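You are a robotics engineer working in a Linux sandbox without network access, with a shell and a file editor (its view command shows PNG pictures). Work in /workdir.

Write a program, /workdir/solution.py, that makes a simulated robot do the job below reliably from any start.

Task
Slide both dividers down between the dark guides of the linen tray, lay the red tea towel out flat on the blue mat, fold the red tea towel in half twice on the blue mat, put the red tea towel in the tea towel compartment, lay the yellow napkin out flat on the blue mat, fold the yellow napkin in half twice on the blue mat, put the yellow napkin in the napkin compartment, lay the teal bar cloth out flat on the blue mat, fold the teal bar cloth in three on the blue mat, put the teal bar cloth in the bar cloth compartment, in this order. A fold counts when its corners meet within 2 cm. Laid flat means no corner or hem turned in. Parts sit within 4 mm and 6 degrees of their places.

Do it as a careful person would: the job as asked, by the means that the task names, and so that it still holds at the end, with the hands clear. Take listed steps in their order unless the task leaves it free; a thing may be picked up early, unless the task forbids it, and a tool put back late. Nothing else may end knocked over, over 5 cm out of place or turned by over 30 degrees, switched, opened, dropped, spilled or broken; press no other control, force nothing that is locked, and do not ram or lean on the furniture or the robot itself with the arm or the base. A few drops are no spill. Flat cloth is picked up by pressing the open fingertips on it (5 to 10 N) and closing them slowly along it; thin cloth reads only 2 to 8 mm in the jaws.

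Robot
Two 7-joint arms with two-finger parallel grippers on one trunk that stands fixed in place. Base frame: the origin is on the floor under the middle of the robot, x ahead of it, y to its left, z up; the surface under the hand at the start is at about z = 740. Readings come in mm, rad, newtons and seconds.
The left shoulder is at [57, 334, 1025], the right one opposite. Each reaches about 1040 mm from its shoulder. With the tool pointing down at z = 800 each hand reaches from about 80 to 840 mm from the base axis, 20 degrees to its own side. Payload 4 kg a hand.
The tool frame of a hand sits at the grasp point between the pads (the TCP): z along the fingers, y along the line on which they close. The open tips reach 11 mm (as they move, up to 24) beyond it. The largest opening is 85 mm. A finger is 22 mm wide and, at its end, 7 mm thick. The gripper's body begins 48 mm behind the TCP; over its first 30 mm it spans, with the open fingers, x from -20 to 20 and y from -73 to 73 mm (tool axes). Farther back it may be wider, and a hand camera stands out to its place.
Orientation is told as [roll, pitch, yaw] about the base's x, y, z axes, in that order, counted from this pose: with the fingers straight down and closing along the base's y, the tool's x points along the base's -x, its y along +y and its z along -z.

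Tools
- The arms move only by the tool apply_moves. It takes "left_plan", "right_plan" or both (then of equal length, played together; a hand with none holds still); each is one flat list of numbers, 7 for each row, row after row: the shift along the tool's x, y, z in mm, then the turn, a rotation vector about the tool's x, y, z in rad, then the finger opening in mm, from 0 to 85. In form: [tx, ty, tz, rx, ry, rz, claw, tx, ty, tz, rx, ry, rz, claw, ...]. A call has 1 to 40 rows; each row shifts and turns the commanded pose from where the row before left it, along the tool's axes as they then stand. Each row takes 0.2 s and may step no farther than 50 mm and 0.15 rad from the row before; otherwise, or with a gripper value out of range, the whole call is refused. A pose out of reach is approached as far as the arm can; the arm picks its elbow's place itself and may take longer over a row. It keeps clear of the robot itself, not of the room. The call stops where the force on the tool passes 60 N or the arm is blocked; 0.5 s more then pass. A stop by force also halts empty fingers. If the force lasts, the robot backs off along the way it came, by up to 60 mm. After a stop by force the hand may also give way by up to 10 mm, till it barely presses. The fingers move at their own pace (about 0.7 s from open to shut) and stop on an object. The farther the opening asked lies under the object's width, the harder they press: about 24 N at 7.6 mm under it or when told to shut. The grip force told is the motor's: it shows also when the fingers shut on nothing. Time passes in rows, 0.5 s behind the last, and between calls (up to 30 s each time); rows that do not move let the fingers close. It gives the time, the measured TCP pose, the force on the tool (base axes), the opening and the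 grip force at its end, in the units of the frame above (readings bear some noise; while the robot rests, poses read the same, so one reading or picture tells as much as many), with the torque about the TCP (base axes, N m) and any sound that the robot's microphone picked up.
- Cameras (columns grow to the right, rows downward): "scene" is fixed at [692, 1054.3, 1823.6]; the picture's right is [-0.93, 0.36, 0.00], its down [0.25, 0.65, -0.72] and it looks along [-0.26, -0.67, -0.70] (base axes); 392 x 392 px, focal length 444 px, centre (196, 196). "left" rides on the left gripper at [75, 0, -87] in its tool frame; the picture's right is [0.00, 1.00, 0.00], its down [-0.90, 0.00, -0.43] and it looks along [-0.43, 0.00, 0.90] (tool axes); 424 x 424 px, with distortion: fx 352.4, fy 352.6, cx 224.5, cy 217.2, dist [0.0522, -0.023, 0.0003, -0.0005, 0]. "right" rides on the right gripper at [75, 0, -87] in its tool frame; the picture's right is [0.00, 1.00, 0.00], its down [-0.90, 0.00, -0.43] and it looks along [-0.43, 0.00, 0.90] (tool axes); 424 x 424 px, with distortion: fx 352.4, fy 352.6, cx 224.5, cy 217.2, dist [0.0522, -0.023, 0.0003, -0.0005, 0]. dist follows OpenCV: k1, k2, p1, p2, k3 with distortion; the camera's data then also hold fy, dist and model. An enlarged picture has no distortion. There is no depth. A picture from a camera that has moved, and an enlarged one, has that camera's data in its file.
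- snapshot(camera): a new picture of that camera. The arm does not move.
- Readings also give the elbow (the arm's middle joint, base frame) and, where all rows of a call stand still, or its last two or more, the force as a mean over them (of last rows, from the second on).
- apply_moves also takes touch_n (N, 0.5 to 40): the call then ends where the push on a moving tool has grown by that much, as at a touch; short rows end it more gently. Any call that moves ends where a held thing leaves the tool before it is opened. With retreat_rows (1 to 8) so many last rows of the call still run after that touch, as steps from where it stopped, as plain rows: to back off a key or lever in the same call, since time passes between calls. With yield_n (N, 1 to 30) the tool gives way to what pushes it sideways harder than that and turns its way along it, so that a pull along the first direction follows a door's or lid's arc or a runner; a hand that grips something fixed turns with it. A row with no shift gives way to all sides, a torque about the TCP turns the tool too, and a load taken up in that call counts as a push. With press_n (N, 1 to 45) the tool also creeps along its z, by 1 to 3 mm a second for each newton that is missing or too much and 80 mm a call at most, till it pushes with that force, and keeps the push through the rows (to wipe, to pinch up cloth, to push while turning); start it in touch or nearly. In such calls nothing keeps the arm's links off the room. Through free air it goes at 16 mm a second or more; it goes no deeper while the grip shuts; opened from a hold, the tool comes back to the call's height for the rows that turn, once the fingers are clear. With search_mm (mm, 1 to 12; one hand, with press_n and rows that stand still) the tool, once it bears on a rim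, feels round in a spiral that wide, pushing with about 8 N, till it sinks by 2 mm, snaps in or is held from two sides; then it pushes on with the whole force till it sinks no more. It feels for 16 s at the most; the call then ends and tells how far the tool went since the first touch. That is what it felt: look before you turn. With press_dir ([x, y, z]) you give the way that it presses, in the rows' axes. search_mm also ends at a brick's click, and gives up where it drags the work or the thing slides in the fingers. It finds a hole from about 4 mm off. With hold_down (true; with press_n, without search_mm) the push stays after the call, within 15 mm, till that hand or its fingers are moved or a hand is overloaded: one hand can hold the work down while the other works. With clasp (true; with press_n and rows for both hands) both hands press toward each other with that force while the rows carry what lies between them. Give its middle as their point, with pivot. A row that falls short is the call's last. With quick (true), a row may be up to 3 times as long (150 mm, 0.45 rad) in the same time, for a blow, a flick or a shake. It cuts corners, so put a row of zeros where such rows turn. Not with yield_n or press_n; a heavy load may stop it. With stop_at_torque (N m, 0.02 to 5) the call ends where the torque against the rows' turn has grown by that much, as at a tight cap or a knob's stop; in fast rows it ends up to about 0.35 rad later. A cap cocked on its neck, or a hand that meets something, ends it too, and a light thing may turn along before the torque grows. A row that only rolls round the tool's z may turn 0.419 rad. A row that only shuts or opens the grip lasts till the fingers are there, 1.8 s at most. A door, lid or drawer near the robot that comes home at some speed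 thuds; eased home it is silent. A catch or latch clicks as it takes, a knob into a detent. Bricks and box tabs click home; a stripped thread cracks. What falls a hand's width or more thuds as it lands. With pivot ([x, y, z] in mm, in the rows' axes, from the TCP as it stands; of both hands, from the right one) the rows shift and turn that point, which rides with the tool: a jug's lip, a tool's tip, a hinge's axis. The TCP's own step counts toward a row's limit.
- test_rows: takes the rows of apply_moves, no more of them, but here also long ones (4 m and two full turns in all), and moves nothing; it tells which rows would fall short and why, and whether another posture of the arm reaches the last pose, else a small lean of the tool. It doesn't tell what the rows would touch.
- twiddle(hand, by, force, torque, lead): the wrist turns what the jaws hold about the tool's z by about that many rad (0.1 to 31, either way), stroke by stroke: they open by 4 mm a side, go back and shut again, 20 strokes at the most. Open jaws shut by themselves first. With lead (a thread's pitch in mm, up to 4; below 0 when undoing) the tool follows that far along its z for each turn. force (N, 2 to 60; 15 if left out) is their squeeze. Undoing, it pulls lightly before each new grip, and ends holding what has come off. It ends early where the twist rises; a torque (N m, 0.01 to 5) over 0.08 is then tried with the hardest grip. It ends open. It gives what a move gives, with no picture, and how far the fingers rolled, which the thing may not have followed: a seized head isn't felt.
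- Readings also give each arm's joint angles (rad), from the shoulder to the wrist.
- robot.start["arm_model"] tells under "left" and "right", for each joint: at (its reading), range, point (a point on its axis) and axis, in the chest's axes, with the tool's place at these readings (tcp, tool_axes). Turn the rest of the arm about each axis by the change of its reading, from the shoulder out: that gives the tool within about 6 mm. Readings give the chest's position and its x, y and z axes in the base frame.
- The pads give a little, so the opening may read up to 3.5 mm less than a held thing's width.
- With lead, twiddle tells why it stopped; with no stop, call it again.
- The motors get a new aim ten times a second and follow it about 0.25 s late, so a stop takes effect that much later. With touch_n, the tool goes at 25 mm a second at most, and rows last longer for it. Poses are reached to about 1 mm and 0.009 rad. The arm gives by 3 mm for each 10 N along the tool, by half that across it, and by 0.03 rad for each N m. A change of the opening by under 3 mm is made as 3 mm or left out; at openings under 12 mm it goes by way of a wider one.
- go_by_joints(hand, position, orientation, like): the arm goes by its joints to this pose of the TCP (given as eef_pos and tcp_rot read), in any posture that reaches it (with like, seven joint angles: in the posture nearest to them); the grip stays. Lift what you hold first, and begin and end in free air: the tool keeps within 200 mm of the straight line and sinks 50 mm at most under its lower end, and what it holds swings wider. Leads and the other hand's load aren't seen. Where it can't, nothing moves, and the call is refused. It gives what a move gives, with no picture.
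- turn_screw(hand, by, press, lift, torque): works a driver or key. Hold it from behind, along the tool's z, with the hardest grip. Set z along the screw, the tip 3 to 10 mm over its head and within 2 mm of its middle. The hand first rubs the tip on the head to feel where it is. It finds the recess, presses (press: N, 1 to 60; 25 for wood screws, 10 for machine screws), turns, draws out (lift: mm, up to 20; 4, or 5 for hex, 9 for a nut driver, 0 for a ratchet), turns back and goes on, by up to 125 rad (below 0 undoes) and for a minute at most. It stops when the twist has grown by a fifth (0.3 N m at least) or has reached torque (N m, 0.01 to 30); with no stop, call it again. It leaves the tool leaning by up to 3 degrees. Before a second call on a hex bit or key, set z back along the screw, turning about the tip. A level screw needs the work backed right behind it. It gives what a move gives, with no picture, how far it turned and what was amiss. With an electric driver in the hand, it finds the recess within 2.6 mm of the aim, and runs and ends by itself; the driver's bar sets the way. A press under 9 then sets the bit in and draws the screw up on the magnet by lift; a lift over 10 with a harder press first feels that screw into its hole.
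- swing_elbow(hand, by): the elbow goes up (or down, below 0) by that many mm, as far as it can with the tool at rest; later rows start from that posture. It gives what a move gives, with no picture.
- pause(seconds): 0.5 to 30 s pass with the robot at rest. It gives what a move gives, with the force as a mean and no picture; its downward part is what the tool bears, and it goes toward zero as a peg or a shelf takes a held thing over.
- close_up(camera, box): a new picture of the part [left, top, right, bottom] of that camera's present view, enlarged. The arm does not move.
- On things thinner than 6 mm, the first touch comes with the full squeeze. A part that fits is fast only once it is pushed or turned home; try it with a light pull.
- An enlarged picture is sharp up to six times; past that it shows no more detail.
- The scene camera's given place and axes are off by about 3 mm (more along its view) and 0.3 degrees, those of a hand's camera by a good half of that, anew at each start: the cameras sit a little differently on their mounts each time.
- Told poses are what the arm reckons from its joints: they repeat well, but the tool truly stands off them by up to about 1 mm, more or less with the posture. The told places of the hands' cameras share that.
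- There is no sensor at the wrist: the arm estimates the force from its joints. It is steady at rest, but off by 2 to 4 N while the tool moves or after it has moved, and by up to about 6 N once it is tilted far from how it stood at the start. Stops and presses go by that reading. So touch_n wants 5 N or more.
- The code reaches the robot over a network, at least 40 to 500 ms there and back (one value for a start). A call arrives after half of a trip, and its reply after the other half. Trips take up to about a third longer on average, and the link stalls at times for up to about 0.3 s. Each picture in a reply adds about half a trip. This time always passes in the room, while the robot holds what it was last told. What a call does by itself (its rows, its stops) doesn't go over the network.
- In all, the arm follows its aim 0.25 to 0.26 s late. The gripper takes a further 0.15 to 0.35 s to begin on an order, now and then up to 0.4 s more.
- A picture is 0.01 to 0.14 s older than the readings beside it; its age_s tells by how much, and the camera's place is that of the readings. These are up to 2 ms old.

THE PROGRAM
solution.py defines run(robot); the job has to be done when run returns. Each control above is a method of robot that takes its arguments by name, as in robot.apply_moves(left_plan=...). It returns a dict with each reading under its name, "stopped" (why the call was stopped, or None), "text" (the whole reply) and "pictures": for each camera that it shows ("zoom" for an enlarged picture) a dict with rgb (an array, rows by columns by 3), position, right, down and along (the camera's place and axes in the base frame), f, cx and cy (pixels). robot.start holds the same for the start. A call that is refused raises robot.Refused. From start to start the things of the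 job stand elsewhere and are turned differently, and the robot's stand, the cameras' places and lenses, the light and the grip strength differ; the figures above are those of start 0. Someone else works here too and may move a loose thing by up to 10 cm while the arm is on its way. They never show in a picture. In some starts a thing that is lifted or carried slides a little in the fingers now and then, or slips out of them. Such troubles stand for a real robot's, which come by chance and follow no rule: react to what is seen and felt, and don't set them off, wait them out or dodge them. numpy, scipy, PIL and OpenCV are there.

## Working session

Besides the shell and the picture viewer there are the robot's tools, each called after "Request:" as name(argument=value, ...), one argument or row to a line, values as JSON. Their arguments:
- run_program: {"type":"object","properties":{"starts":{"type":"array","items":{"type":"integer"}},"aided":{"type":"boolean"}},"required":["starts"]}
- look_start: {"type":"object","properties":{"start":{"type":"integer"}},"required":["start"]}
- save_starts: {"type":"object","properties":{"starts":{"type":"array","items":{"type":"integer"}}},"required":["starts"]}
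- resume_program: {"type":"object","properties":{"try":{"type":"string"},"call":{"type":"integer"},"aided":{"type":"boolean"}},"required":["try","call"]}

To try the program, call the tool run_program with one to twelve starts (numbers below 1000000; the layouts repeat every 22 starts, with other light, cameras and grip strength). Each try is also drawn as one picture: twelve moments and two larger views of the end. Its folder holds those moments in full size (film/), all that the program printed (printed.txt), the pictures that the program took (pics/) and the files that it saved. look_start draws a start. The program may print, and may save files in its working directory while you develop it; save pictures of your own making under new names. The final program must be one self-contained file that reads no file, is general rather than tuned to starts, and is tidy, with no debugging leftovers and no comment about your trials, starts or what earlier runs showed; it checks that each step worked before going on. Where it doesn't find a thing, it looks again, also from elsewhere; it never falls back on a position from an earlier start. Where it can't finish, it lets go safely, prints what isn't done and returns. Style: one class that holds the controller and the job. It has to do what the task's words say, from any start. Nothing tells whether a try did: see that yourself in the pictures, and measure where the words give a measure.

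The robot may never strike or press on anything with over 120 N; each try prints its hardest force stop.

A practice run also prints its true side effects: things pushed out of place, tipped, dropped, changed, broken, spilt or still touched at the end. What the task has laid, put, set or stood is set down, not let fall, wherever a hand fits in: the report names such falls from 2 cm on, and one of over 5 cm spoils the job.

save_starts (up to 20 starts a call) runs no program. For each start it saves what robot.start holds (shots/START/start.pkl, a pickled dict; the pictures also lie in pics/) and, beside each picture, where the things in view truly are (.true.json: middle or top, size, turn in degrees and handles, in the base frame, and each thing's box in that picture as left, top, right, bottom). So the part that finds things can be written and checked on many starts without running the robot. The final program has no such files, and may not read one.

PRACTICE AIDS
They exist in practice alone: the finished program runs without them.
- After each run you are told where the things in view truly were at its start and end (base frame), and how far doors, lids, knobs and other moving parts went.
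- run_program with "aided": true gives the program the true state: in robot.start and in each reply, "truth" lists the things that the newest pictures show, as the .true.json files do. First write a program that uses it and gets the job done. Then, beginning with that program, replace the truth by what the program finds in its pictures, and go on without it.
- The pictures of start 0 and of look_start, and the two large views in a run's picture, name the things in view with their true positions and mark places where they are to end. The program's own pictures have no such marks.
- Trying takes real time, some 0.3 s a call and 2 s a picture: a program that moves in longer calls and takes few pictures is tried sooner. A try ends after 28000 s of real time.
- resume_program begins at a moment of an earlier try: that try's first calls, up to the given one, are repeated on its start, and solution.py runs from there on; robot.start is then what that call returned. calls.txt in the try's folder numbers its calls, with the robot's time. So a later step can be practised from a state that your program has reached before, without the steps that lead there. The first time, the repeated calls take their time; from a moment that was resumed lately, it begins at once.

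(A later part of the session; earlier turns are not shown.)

```bash
cd /workdir; cat dev/p1_head.py
```

```text
"""Fit the dividers into the linen tray, then spread, fold and put away three cloths.

Lengths are in mm and angles in rad, in the base frame.  A pose is the vector
[x, y, z, yaw, lean_x, lean_y]: the place of the shut fingertips, the turn about the vertical
(not wrapped, as the wrist cannot pass its stop) and the way in which the wrist leans over.
"""
import itertools

import cv2
import numpy as np
from scipy import ndimage, optimize
from scipy.spatial.transform import Rotation

HANDS = ("left", "right")
SIDE = {"left": 1, "right": -1}
OTHER = {"left": "right", "right": "left"}
SHOULDER = {"left": np.array([58., 334., 1025.]), "right": np.array([58., -334., 1025.])}
UPPER_ARM, FOREARM, HAND = 421.0, 314.0, 334.0
REACH = (270.0, 715.0)      # shoulder to wrist, with a margin
TIP = 24.5                  # shut fingertips beyond the TCP
DOWN = np.diag([-1., 1., -1.])
OUTWARD = 1.5 * np.pi       # yaw (times SIDE) with the camera on the hand's own side
# Balls that cover a hand: x, y, z from the fingertips along the tool's axes, and the radius.
HAND_BALLS = np.array([[0, 24, -10, 14], [0, -24, -10, 14], [0, 36, -50, 20], [0, -36, -50, 20], [0, 40, -85, 28],
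                       [0, -40, -85, 28], [0, 0, -120, 55], [62, 0, -130, 35], [40, 20, -190, 38], [40, -20, -190, 38],
                       [0, 0, -190, 52], [0, 0, -255, 50], [0, 0, -HAND, 55]], float)
ARM_RADII = np.r_[HAND_BALLS[:, 3], [55.] * 4]

MAT_SIZE = np.array([360., 480.])
MAT_TINT = np.array([-0.27, 0.245])
TRAY = np.array([493., 296., 48.])
DIVIDER = np.array([277., 6., 40.])
SLOTS = (60.5, -120.5)      # along the tray, from its middle
CLOTHS = {
    "red": dict(name="red tea towel", size=(412., 273.), compartment=151.),
    "yellow": dict(name="yellow napkin", size=(275., 275.), compartment=-30.),
    "teal": dict(name="teal bar cloth", size=(247., 247.), compartment=-181.),
}


class Stuck(Exception):
    """A step could not be done."""


# ---------------------------------------------------------------------- geometry

def unit(v):
    v = np.asarray(v, float)
    return v / max(np.linalg.norm(v), 1e-9)


def cross(a, b):
    return a[..., 0] * b[..., 1] - a[..., 1] * b[..., 0]


def normal(v):
    return np.array([-v[1], v[0]])


def heading(angle):
    return np.array([np.cos(angle), np.sin(angle)])


def bearing(v):
    return np.arctan2(v[1], v[0])


def wrapped(angle, period=2 * np.pi):
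    return (angle + period / 2) % period - period / 2


def pose_at(xy, z, yaw, lean=(0., 0.)):
    return np.array([xy[0], xy[1], z, yaw, lean[0], lean[1]], float)


def at_height(pose, z):
    return pose_at(pose, z, pose[3], pose[4:])


def shifted(pose, by):
    return pose + np.r_[by, np.zeros(6 - len(by))]


def axes_of(pose):
    c, s = np.cos(pose[3]), np.sin(pose[3])
    return cv2.Rodrigues(np.array([-pose[5], pose[4], 0.]))[0] @ np.array([[-c, -s, 0], [-s, c, 0], [0, 0, -1.]])


def wrist_of(hand, pose):
    """The wrist's place as seen from the shoulder."""
    return pose[:3] - HAND * axes_of(pose)[:, 2] - SHOULDER[hand]


def wrist_room(hand, pose):
    """How far the hand may still turn before the last joint meets its stop."""
    turn = SIDE[hand] * (pose[3] - bearing(wrist_of(hand, pose)))
    return min(turn, 2 * np.pi - turn)


def yaws_across(hand, xy, across):
    """The yaws at which a hand's fingers close along a direction, the one with most room first."""
    middle = bearing(np.asarray(xy) - SHOULDER[hand][:2]) + SIDE[hand] * np.pi
    best = middle + wrapped(bearing(across) - np.pi / 2 - middle, np.pi)
    return best, best - np.copysign(np.pi, best - middle)


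def arm_of(hand, pose):
    """The middles of the balls that cover an arm, and by how many mm the pose overtaxes it."""
    axes = axes_of(pose)
    balls = pose[:3] + HAND_BALLS[:, :3] @ axes.T
    span = np.linalg.norm(balls[-1] - SHOULDER[hand])
    toward = (balls[-1] - SHOULDER[hand]) / span
    along = min((span ** 2 + UPPER_ARM ** 2 - FOREARM ** 2) / (2 * span), UPPER_ARM)
    elbow = SHOULDER[hand] + along * toward + np.sqrt(UPPER_ARM ** 2 - along ** 2) * unit([0, 0, 1] - toward[2] * toward)
    bend = np.arccos(np.clip(unit(balls[-1] - elbow) @ axes[:, 2], -1, 1))
    forearm = balls[-1] + np.outer([0.25, 0.5, 0.75, 1], elbow - balls[-1])
    return np.vstack([balls, forearm]), [REACH[0] - span, span - REACH[1], 200 * (bend - 1.92)]


def gap_between(first, second):
    return (np.linalg.norm(first[:, None] - second, axis=2) - ARM_RADII[:, None] - ARM_RADII).min()


def faults(poses, gap=12.0):
    """By how many mm poses are out of reach, or bring the two arms too close together."""
    arms = [arm_of(hand, pose) for hand, pose in poses.items()]
    excess = [value for _, strains in arms for value in strains]
    if len(arms) == 2:
        excess.append(gap - gap_between(arms[0][0], arms[1][0]))
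    return np.maximum(excess, 0)


def tip_rise(opening):
    """How far the fingertips draw back as they open."""
    return 57 * (1 - np.sqrt(1 - (opening / 114 - 0.1) ** 2))


def eased(poses, rocking=1.0):
    """The poses, leaning as little as frees them of faults, and the cost of it (inf if nothing does).

    `rocking` weighs a lean that lifts one fingertip above the other."""
    def leaning(x):
        return {hand: pose + np.r_[0, 0, 0, 0, a * heading(pose[3]) + b / rocking * normal(heading(pose[3]))]
                for (hand, pose), (a, b) in zip(poses.items(), x.reshape(-1, 2))}

    x = np.zeros(2 * len(poses))
    if faults(poses).max() > 0:
        x = optimize.least_squares(lambda x: np.r_[x, faults(leaning(x)) / 2], x, max_nfev=25, xtol=1e-3, ftol=1e-3).x
    leant = leaning(x)
    room = min(wrist_room(hand, pose) for hand, pose in leant.items())
    if faults(leant).max() > 4 or room < 0.05 or np.abs(x).max() > (0.42 if rocking > 10 else 0.9):
        return leant, np.inf
    return leant, x @ x + max(0, 0.4 - room)


def eased_way(stations):
    """Ease each (poses, rocking) of a way; gives the poses and the summed cost."""
    way, total = [], 0.0
    for poses, rocking in stations:
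        poses, cost = eased(poses, rocking)
        way.append(poses)
        total += cost * (4 if rocking > 10 else 1)
        if total == np.inf:
            break
    return way, total


def best_way(drafts, tries=4):
    """Of drafts (stations, price), the eased way that costs least, and its cost."""
    rough = [price + sum(faults(poses).sum() for poses, _ in stations[::2] + stations[-1:]) / 400 for stations, price in drafts]
    best = None, np.inf
    for index in np.argsort(rough):
        stations, price = drafts[index]
        if tries and price < best[1] - 0.05 and min(wrist_room(h, p) for poses, _ in stations for h, p in poses.items()) > 0:
            way, cost = eased_way(stations)
            best = min(best, (way, cost + price), key=lambda option: option[1])
            tries -= 1
    return best


# ---------------------------------------------------------------------- pictures

def project(pic, points):
    """Pixels of points in the base frame."""
    d = np.asarray(points, float) - pic["position"]
    depth = np.maximum(d @ pic["along"], 1.0)
    x, y = d @ pic["right"] / depth, d @ pic["down"] / depth
    if "dist" in pic:
        k1, k2, p1, p2, k3 = pic["dist"]
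        r2 = np.minimum(x * x + y * y, 1.5)
        gain = 1 + r2 * (k1 + r2 * (k2 + r2 * k3))
        x, y = x * gain + 2 * p1 * x * y + p2 * (r2 + 2 * x * x), y * gain + p1 * (r2 + 2 * y * y) + 2 * p2 * x * y
    return np.stack([pic["cx"] + pic["f"] * x, pic["cy"] + pic.get("fy", pic["f"]) * y], -1)


def sample(pic, xy, z):
    """Tint and brightness at a 2-D array of places on a level, and where these are in view."""
    pixels = project(pic, np.dstack([xy, np.broadcast_to(z, xy.shape[:2])])).astype(np.float32) - 0.5
    seen = cv2.remap(pic["clear"], pixels, None, cv2.INTER_NEAREST) > 0
    return cv2.remap(pic["tint"], pixels, None, cv2.INTER_LINEAR), seen


def grid(middle, half, step=1.0):
    spans = [m + np.arange(-h, h, step) for m, h in zip(middle, np.broadcast_to(half, 2))]
    return np.dstack(np.meshgrid(*spans, indexing="ij"))


def tint_of(rgb):
    """Log red/green and log blue/green, counted from the table's grey, and log brightness."""
    level = np.log(cv2.GaussianBlur(rgb.astype(np.float32), (0, 0), 0.7) + 4)
    tint = level[..., [0, 2]] - level[..., 1:2]
    lit = tint[level[..., 1] > np.log(35)]
    grey = np.array([0.07, -0.06])
    for spread in (0.13, 0.06, 0.04):
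        near = np.concatenate([t[np.abs(t - grey).max(1) < spread] for t in (lit, lit - MAT_TINT)])
        if len(near) > 500:
            grey = np.median(near, 0)
    return np.dstack([tint - grey, level[..., 1]]).astype(np.float32)


def colour_masks(tint, colour):
    """Where a colour may be, and where it surely is."""
    red, blue = tint[..., 0], tint[..., 1]
    if colour == "blue":
        near = np.abs(tint[..., :2] - MAT_TINT).max(-1)
        return near < 0.12, near < 0.05
    if colour == "bamboo":
        maybe = (blue < -0.22) & (red < -0.85 * blue) & (red > -0.33 * blue)
        return maybe, maybe & (blue > -0.7)
    if colour == "teal":
        return (red < -0.2) & (blue < 0.02 - 0.25 * red) & (blue > -0.2), (red < -0.45) & (np.abs(blue) < 0.15)
    if colour == "yellow":
        return (blue < -0.2) & (red > 0.02) & (red < -0.75 * blue), (blue < -0.8) & (red < -0.4 * blue) & (red > 0)
    maybe = (blue > -0.16 - 0.15 * red) & (blue < -0.045 + 0.35 * np.maximum(red - 0.03, 0)) & (red > -0.02)
    return maybe, (red > 0.6) & (blue > -0.25)


def distance_to(mask):
    return cv2.distanceTransform((~mask).astype(np.uint8), cv2.DIST_L2, 5)


def main_part(mask, votes):
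    """The joined part of a mask that holds most of the votes, with its holes filled."""
    labels, count = ndimage.label(mask)
    return ndimage.binary_fill_holes(labels == 1 + np.bincount(labels[votes], minlength=count + 2)[1:].argmax())


def patch_of(pic, colour, places, z):
    """The main patch of a colour on a grid of places (None without one), and the grid's seen part."""
    tint, seen = sample(pic, places, z)
    maybe, sure = colour_masks(tint, colour)
    step = np.linalg.norm(places[1, 0] - places[0, 0])
    kernel = np.ones((3, 3), np.uint8)
    sure &= seen
    maybe &= seen & (distance_to(sure) * step < 24)
    maybe = cv2.morphologyEx(cv2.morphologyEx(maybe.astype(np.uint8), cv2.MORPH_OPEN, kernel), cv2.MORPH_CLOSE, kernel)
    patch = main_part(maybe, sure)
    return (patch if (patch & sure).sum() * step ** 2 > 300 else None), seen


def outline_of(mask, places):
    """A patch's outline, anticlockwise, at steps of 1 mm."""
    contour = max(cv2.findContours(mask.astype(np.uint8), cv2.RETR_EXTERNAL, cv2.CHAIN_APPROX_NONE)[0], key=len)[:, 0]
    points = ndimage.gaussian_filter1d(places[contour[:, 1], contour[:, 0]], 1.0, axis=0, mode="wrap")
    if cross(points, np.roll(points, -1, 0)).sum() < 0:
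        points = points[::-1]
    points = np.vstack([points, points[:1]])
    run = np.r_[0, np.cumsum(np.linalg.norm(np.diff(points, axis=0), axis=1))]
    steps = np.arange(0, run[-1], 1.0)
    return np.c_[np.interp(steps, run, points[:, 0]), np.interp(steps, run, points[:, 1])]


def corners_of(outline):
    """The outline's pointed places, each with its angle and the smooth runs that leave it."""
    count = len(outline)
    before, after = outline - np.roll(outline, 10, 0), np.roll(outline, -10, 0) - outline
    turn = np.arctan2(cross(before, after), (before * after).sum(1))
    corners = []
    for index in np.flatnonzero((turn > 0.6) & (turn == ndimage.maximum_filter1d(turn, 21, mode="wrap"))):
        lines, runs = [], []
        for way in (1, -1):
            edge = outline[(index + way * np.arange(max(40, min(400, count // 2)))) % count]
            middle = edge[4:22].mean(0)
            along = np.linalg.svd(edge[4:22] - middle)[2][0]
            lines.append((middle, along * np.sign(along @ (edge[21] - edge[4]))))
            course = np.unwrap(bearing((edge[14:] - edge[4:-10]).T))
            kinks = np.flatnonzero((np.abs(course[10:] - course[:-10]) > 0.4) | (np.abs(course[10:] - course[5]) > 0.6))
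            runs.append(kinks[0] + 19 if len(kinks) else len(edge))
        (first, ahead), (second, back) = lines
        angle = np.arctan2(cross(ahead, back), ahead @ back)
        if not 0.3 < angle < 2.6:
            continue
        tip = first + ahead * cross(second - first, back) / cross(ahead, back)
        gap = np.linalg.norm(outline[(index + np.arange(-6, 7)) % count] - tip, axis=1).min()
        corners.append(dict(index=index, tip=tip if gap < 4 else outline[index], angle=angle, gap=gap,
                            inward=unit(ahead + back), runs=runs, height=None))
    return corners


def lifted(pic, xy, z, height):
    """The place at another height on the line of sight to a place."""
    eye = pic["position"]
    return eye[:2] + (xy - eye[:2]) * (eye[2] - height) / (eye[2] - z)


def quad_of(outline):
    """The four corners, anticlockwise, of the straight-sided figure that fits an outline, and the worst misfit."""
    quad = cv2.boxPoints(cv2.minAreaRect(outline.astype(np.float32))).astype(float)
    if cross(quad[1] - quad[0], quad[2] - quad[1]) < 0:
        quad = quad[::-1]
    for _ in range(2):
        sides = np.roll(quad, -1, 0) - quad
        off = np.array([cross(unit(side), outline - start) for start, side in zip(quad, sides)])
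        lines = []
        for k in range(4):
            points = outline[np.abs(off).argmin(0) == k]
            if len(points) < 10:
                return quad, np.inf
            lines.append(cv2.fitLine(points.astype(np.float32), cv2.DIST_L1, 0, 0.01, 0.01).ravel().astype(float))
        quad = np.array([a[2:] + a[:2] * cross(b[2:] - a[2:], b[:2]) / cross(a[:2], b[:2])
                         for a, b in zip(np.roll(lines, 1, 0), lines)])
    return quad, np.abs(off).min(0).max()


# A box is the vector [x, y, z, yaw, pitch, roll].  A view is a camera's place, a level, and the
# points on that level behind the outline of what the camera sees of bamboo.

def box_axes(box):
    return Rotation.from_euler("ZYX", box[3:]).as_matrix()


def box_corners(box, size):
    return box[:3] + np.array(list(itertools.product((-0.5, 0.5), repeat=3))) * size @ box_axes(box).T


def footprint(box, size):
    return cv2.convexHull(box_corners(box, size)[:, :2].astype(np.float32))[:, 0].astype(float)


def off_box(views, box, size):
    """How far each point of the views lies outside a box's outline."""
    corners, distances = box_corners(box, size), []
    for eye, z, points in views:
        shadow = eye[:2] + (corners[:, :2] - eye[:2]) * (eye[2] - z) / (eye[2] - corners[:, 2:])
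        hull = shadow[cv2.convexHull(shadow.astype(np.float32), returnPoints=False)[:, 0]]
        out = -normal((np.roll(hull, -1, 0) - hull).T)
        out /= np.linalg.norm(out, axis=0)
        distances.append((points @ out - (hull * out.T).sum(1)).max(1))
    return np.concatenate(distances)


def fit_box(views, box, size, free, scales):
    """The box that fits the views best when its `free` entries may change, with ever less regard for strays."""
    box, units = box.copy(), np.array([1, 1, 1, 0.007, 0.007, 0.05])[free]

    def misfit(x):
        trial = box.copy()
        trial[free] += x * units
        return np.r_[off_box(views, trial, size), 0.05 * x]

    for scale in scales:
        box[free] += units * optimize.least_squares(misfit, np.zeros(len(free)), loss="arctan", f_scale=scale, max_nfev=15, ftol=1e-4).x
    return box


def view_of(pic, mask, seen, places, z):
    contours = cv2.findContours(mask.astype(np.uint8), cv2.RETR_EXTERNAL, cv2.CHAIN_APPROX_NONE)[0]
    columns, rows = np.vstack([np.zeros((0, 1, 2), int), *contours])[::3, 0].T
    inside = ndimage.binary_erosion(seen, iterations=4)[rows, columns]
    return pic["position"], z, places[rows[inside], columns[inside]]


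def without(views, dropped):
    parts = np.split(dropped, np.cumsum([len(points) for _, _, points in views])[:-1])
    return [(eye, z, points[~part]) for (eye, z, points), part in zip(views, parts)]
```

```bash
cd /workdir; cat dev/p2_core.py
```

```text
class LinenJob:
    def __init__(self, robot):
        self.robot = robot
        self.reading = robot.start
        self.grip = {hand: 85.0 for hand in HANDS}
        self.mount = {hand: np.zeros(6) for hand in HANDS}
        self.mat = np.array([440., 0.])
        self.mat_turn = 0.0
        self.level = 742.0
        self.tray = None
        self.obstacles = []
        self.random = np.random.default_rng(0)

    # ------------------------------------------------------------------ moving

    def pose(self, hand):
        axes = Rotation.from_euler("xyz", self.reading[hand + "_tcp_rot"]).as_matrix() @ DOWN
        up = -axes[:, 2]
        pose = pose_at(self.reading[hand + "_eef_pos"], 0, 0, unit(up[:2]) * np.arctan2(np.hypot(*up[:2]), up[2]))
        pose[:3] = self.reading[hand + "_eef_pos"] - TIP * up
        closing = DOWN @ axes_of(pose).T @ axes[:, 1]
        by_joint = bearing(wrist_of(hand, pose)) + SIDE[hand] * (np.pi - self.reading[hand + "_joint angles"][6])
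        pose[3] = by_joint + wrapped(bearing(closing) - np.pi / 2 - by_joint)
        return pose

    def poses(self, hands=HANDS):
        return {hand: self.pose(hand) for hand in hands}

    def force(self, hand):
        return np.array(self.reading.get(hand + "_mean force", self.reading[hand + "_force"]))

    def width(self, hand):
        return self.reading[hand + "_gripper_width"]

    def play(self, path, grips=None, **options):
        """Play a list of poses for one or both hands, one row each.  True if it was played to its end."""
        for first in range(0, len(path), 40):
            plans = {}
            for hand in path[0]:
                rows, last = [], self.pose(hand)
                for number, poses in enumerate(path[first:first + 40], first):
                    axes, then = axes_of(last), axes_of(poses[hand])
                    shift = poses[hand][:3] - TIP * then[:, 2] - last[:3] + TIP * axes[:, 2]
                    if grips is not None:
                        self.grip[hand] = np.broadcast_to(grips, len(path))[number]
                    rows += [*axes.T @ shift, *Rotation.from_matrix(axes.T @ then).as_rotvec(), self.grip[hand]]
                    last = poses[hand]
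                plans[hand + "_plan"] = [float(value) for value in rows]
            self.reading = self.robot.apply_moves(**plans, **options)
            if self.reading["stopped"] or "out of reach" in self.reading["text"]:
                return False
        return True

    def path_through(self, stations, step=44.0):
        """Evenly paced rows from where the hands are, straight from station to station."""
        path = [self.poses(stations[0])]
        for station in stations:
            last = path[-1]
            changes = [station[hand] - last[hand] for hand in station]
            count = int(np.ceil(max(max(np.linalg.norm(c[:3]) / step, np.linalg.norm(c[3:]) / 0.135, 1) for c in changes)))
            path += [{hand: last[hand] + (station[hand] - last[hand]) * (k + 1) / count for hand in station} for k in range(count)]
        return path[1:]

    def move(self, *stations, grip=None, step=44.0, **options):
        return self.play(self.path_through(stations, step), grip, **options)

    def nudge(self, hands, by, **options):
        return self.move({hand: shifted(self.pose(hand), by) for hand in hands}, **options)

    def set_fingers(self, hands, *openings, **options):
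        self.play([self.poses(hands)] * len(openings), openings, **options)

    def rest_pose(self, hand):
        return pose_at((400, SIDE[hand] * 400 + SIDE[hand] * max(0, SIDE[hand] * self.mat[1])), self.level + 300, SIDE[hand] * OUTWARD)

    def route(self, goals):
        """Rows to the goals, clear of the table's things and of each other; a hand with no goal makes way."""
        safe = self.level + 95
        now = self.poses()
        rest = {hand: self.rest_pose(hand) for hand in HANDS}
        raised = {hand: at_height(pose, max(pose[2], safe)) for hand, pose in now.items()}

        def parted(poses):
            apart = 30 * unit(poses["left"][:2] - poses["right"][:2]) + [0, 110]
            return {hand: shifted(pose, SIDE[hand] * apart) for hand, pose in poses.items()}

        options = []
        for end in [dict(raised, **goals), dict(rest, **goals)] if len(goals) == 1 else [goals]:
            over = {hand: at_height(pose, max(pose[2], safe)) for hand, pose in end.items()}
            for detour in ([], [parted(raised)], [parted(over)], [parted(raised), parted(over)], [parted(raised), rest, parted(over)]):
                stations = [raised] + detour + [over, end]
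                kept = [s for s, last in zip(stations, [now] + stations) if max(np.abs(s[h] - last[h]).max() for h in HANDS) > 0.01]
                path = self.path_through(kept or [now])
                excess = np.array([faults(poses, 45) for poses in path])
                risk = (excess[:, -1] ** 2).sum() / 150 + np.maximum(excess[:, :-1] - 15, 0).sum() / 30
                options.append((risk + len(path), path))
                if risk < 1:
                    break
        return min(options, key=lambda option: option[0])[1]

    def travel(self, goals, grip=None):
        """Take the hands to their goals, by way of their rest poses if need be.  True once they are there."""
        for again in (False, True):
            if again:
                self.nudge(HANDS, [0, 0, 20])
                for hand in HANDS:
                    self.move({hand: shifted(self.pose(hand), [0, SIDE[hand] * 120])})
                self.move({hand: self.rest_pose(hand) for hand in HANDS})
            path = self.route(goals)
            if not self.play(path, grip) and not self.reading["stopped"]:
                self.move(path[-1], grip=grip)
            if all(np.linalg.norm(self.pose(hand)[:3] - goal[:3]) < 5 for hand, goal in goals.items()):
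                return True
        return False

    def take_posture(self, hand):
        """Bring an arm to its own side, elbow up, with the wrist well clear of its stops."""
        pose = self.rest_pose(hand)
        self.reading = self.robot.go_by_joints(hand=hand, position=(pose[:3] + [0, 0, TIP]).tolist(),
                                               orientation=[0., 0., wrapped(pose[3])], like=[-0.2, 0.2, 0., 1.55, 0., 1.4, -1.57])

    # ------------------------------------------------------------------ seeing

    def develop(self, pic, camera):
        """A picture with its tints, its part that no finger hides, and its camera's true place."""
        pic = dict(pic, camera=camera, tint=tint_of(pic["rgb"]), clear=np.ones(pic["rgb"].shape[:2], np.uint8))
        pic["clear"][[0, -1]] = pic["clear"][:, [0, -1]] = 0
        if camera in HANDS:
            pose = self.pose(camera)
            for way in (1, -1):
                pad = self.width(camera) / 2 - 2
                finger = [(x, way * y, z) for x in (-14, 14) for y, z in ((pad, 0), (pad + 16, 0), (pad, -45), (pad + 45, -50))]
                pixels = project(pic, pose[:3] + np.array(finger) @ axes_of(pose).T)
                cv2.fillConvexPoly(pic["clear"], cv2.convexHull(np.round(pixels).astype(np.int32)), 0)
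            pic = self.remounted(pic, self.mount[camera])
        return pic

    @staticmethod
    def remounted(pic, error):
        axes = np.array([pic["right"], pic["down"], pic["along"]]).T
        right, down, along = (axes @ Rotation.from_rotvec(error[3:] / 1000).as_matrix()).T
        return dict(pic, position=pic["position"] + axes @ error[:3], right=right, down=down, along=along)

    def picture(self, camera):
        return self.develop(self.robot.snapshot(camera=camera)["pictures"][camera], camera)

    def view_poses(self, hands, middle, apart=130.0, height=330.0):
        """Poses high over a place, from which each camera looks in from its hand's own side."""
        return eased({hand: pose_at(middle + [0, SIDE[hand] * apart], self.level + height, SIDE[hand] * OUTWARD) for hand in hands})[0]

    def mat_rim(self, pic, reach):
        """Points of the mat's rim in a picture, as lines of sight in the camera's axes, and their sides."""
        sights, sides = [], []
        across = np.arange(-reach, reach + 0.1, 0.25)
        for side in range(4):
            out = heading(self.mat_turn + side * np.pi / 2)
            depth, length = MAT_SIZE[side % 2] / 2, MAT_SIZE[1 - side % 2] / 2
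            feet = self.mat + depth * out + np.arange(10 - length, length - 9, 8)[:, None] * normal(out)
            tint, seen = sample(pic, feet[:, None] + across[:, None] * out, self.level)
            blue = tint[..., :2] @ MAT_TINT / (MAT_TINT @ MAT_TINT)
            odd = np.abs(cross(tint[..., :2], unit(MAT_TINT))).max(1)
            inner, outer = blue[:, :8].mean(1), blue[:, -8:].mean(1)
            good = seen.all(1) & (np.abs(inner - 1) < 0.2) & (np.abs(outer) < 0.2) & (odd < 0.08)
            share = (blue > (inner * 0.55 + outer * 0.45)[:, None]).mean(1)
            rim = feet[good] + (2 * share[good, None] - 1) * reach * out
            rays = np.c_[rim, np.full(len(rim), self.level)] - pic["position"]
            sights.append(rays @ np.array([pic["right"], pic["down"], pic["along"]]).T)
            sides += [side] * len(rim)
        return np.vstack(sights), np.array(sides, int)

    def fit_mat(self, pics):
        """Fit the mat's place, and how each hand's camera sits on its mount, to the mat's rim."""
        for reach in (14, 5):
            rims = [self.mat_rim(self.remounted(pic, self.mount[pic["camera"]]), reach) for pic in pics]

            def misfit(x):
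                errors = [x[3:4] / 3, x[4:] / np.tile([0.5] * 3 + [0.8] * 3, 2)]
                for pic, (sights, sides) in zip(pics, rims):
                    cam = self.remounted(pic, x[4:].reshape(2, 6)[HANDS.index(pic["camera"])])
                    rays = sights @ np.array([cam["right"], cam["down"], cam["along"]])
                    out = heading(x[2] / 1000 + sides * np.pi / 2).T
                    from_outside = out @ (cam["position"][:2] - x[:2]) > MAT_SIZE[sides % 2] / 2
                    drop = self.level - 2 * from_outside - cam["position"][2]
                    points = cam["position"][:2] + rays[:, :2] * (drop / rays[:, 2])[:, None]
                    blur = x[3] * drop / 400
                    errors.append((((points - x[:2]) * out).sum(1) - MAT_SIZE[sides % 2] / 2 - blur) / 1.5)
                return np.concatenate(errors)

            if len(set(np.concatenate([sides for _, sides in rims]))) < 3:
                return False
            guess = np.r_[self.mat, self.mat_turn * 1000, 0, self.mount["left"], self.mount["right"]]
            x = optimize.least_squares(misfit, guess, loss="soft_l1").x
            self.mat, self.mat_turn = x[:2], x[2] / 1000
            self.mount = dict(zip(HANDS, x[4:].reshape(2, 6)))
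        return True

    def feel_level(self):
        """Learn the mat's height by setting both hands' fingertips on it."""
        poses = {hand: pose_at(self.mat + [0, SIDE[hand] * 90], self.level + 25, SIDE[hand] * OUTWARD) for hand in HANDS}
        self.travel(poses, 20)
        self.set_fingers(HANDS, *[20] * 14, press_n=8)
        pressed = [self.pose(hand)[2] for hand in HANDS if self.force(hand)[2] > 5]
        if pressed:
            self.level = min(pressed) + 0.5

    def find_mat(self):
        """Find the mat, and use its rim to learn how the hands' cameras really sit."""
        places = grid((500, 0), (400, 800), 2.0)
        pics = [self.picture(camera) for camera in ("scene",) + HANDS]
        for _ in range(4):
            patches = [patch_of(pic, "blue", places, self.level)[0] for pic in pics]
            blue = np.any([np.zeros(places.shape[:2], bool)] + [p for p in patches if p is not None], 0)
            if blue.any():
                middle, size, turn = cv2.minAreaRect(places[blue].astype(np.float32))
                self.mat, self.mat_turn = np.array(middle), wrapped(np.radians(turn), np.pi / 2)
                if np.abs(np.sort(size) - MAT_SIZE).max() < 25:
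                    break
            self.travel(self.view_poses(HANDS, self.mat))
            pics = [self.picture(hand) for hand in HANDS]
        else:
            raise Stuck("the blue mat is not to be seen")
        self.feel_level()
        pics = []
        for x, y, height, yaw in ((130, 215, 105, 1.5), (40, 130, 285, 1.0), (-110, 225, 105, 0.5), (-40, 170, 285, 1.5)):
            poses = {hand: pose_at(self.mat + [x, SIDE[hand] * y], self.level + height, SIDE[hand] * yaw * np.pi) for hand in HANDS}
            self.travel(eased(poses)[0], 85)
            pics += [self.picture(hand) for hand in HANDS]
        if not self.fit_mat(pics):
            raise Stuck("the rim of the blue mat is not to be seen")

    def on_mat(self, points, margin=0.0):
        along = heading(self.mat_turn)
        return (np.abs((points - self.mat) @ np.c_[along, normal(along)]) < MAT_SIZE / 2 + margin).all(-1)

    def shape_in(self, pics, colour, middle):
        """A cloth's outline and corners where all the pictures agree on it, or None."""
        places = grid(middle, 300)
        views = [(pic, *patch_of(pic, colour, places, self.level + 2)) for pic in pics]
        views = [view for view in views if view[1] is not None]
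        if not views:
            return None
        seen = np.any([seen for _, _, seen in views], 0)
        mask = seen & np.all([patch | ~ndimage.binary_erosion(seen, iterations=3) for _, patch, seen in views], 0)
        mask &= np.any([patch for _, patch, _ in views], 0)
        if mask.sum() < 1000:
            return None
        mask = main_part(mask, mask)
        seen[[0, -1]] = seen[:, [0, -1]] = False
        outline = outline_of(mask, places)
        shape = dict(outline=outline, corners=corners_of(outline), area=mask.sum(), middle=places[mask].mean(0),
                     whole=not (mask & ndimage.binary_dilation(~seen, iterations=4)).any())
        if len(views) == 2:
            self.gauge_heights(shape["corners"], [(pic, corners_of(outline_of(patch, places))) for pic, patch, _ in views])
        return shape

    def gauge_heights(self, corners, views):
        """Give a height to each corner that both views show."""
        heights = np.arange(-4, 45, 0.5)
        for corner in corners:
            rays = []
            for pic, twins in views:
                twins = [t for t in twins if t["inward"] @ corner["inward"] > 0.7 and np.linalg.norm(t["tip"] - corner["tip"]) < 25]
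                if twins:
                    tip = min((t["tip"] for t in twins), key=lambda tip: np.linalg.norm(tip - corner["tip"]))
                    rays.append(lifted(pic, tip, self.level + 2, self.level + heights[:, None]))
            if len(rays) == 2:
                apart = np.linalg.norm(rays[0] - rays[1], axis=1)
                if apart.min() < 5:
                    corner["height"] = heights[apart.argmin()]

    def sightings(self, spotted):
        """Rough places of a thing: by the scene camera, then by looking the table over."""
        places = grid((560, self.mat[1]), (360, 680), 3.0)
        for spot in [None] + list(itertools.product((620, 380), (-60, 330, -400, 120, 560))):
            camera = "scene" if spot is None else HANDS[int(self.mat[1] + spot[1] < 0)]
            if spot is not None:
                self.travel(self.view_poses([camera], np.array([spot[0], self.mat[1] + spot[1]]), 40), 85)
            mask = spotted(self.picture(camera), places)
            if mask is not None:
                yield places[mask].mean(0)

    def look_at_mat(self, colour):
        """The shape of a cloth that lies on the mat, from both hands' cameras; None if it is not there."""
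        middle = self.mat
        for _ in range(2):
            self.travel(self.view_poses(HANDS, middle), 85)
            shape = self.shape_in([self.picture(hand) for hand in HANDS], colour, middle)
            if shape is None or not self.on_mat(shape["middle"]):
                return None
            if shape["whole"]:
                break
            middle = shape["middle"]
        return shape
```

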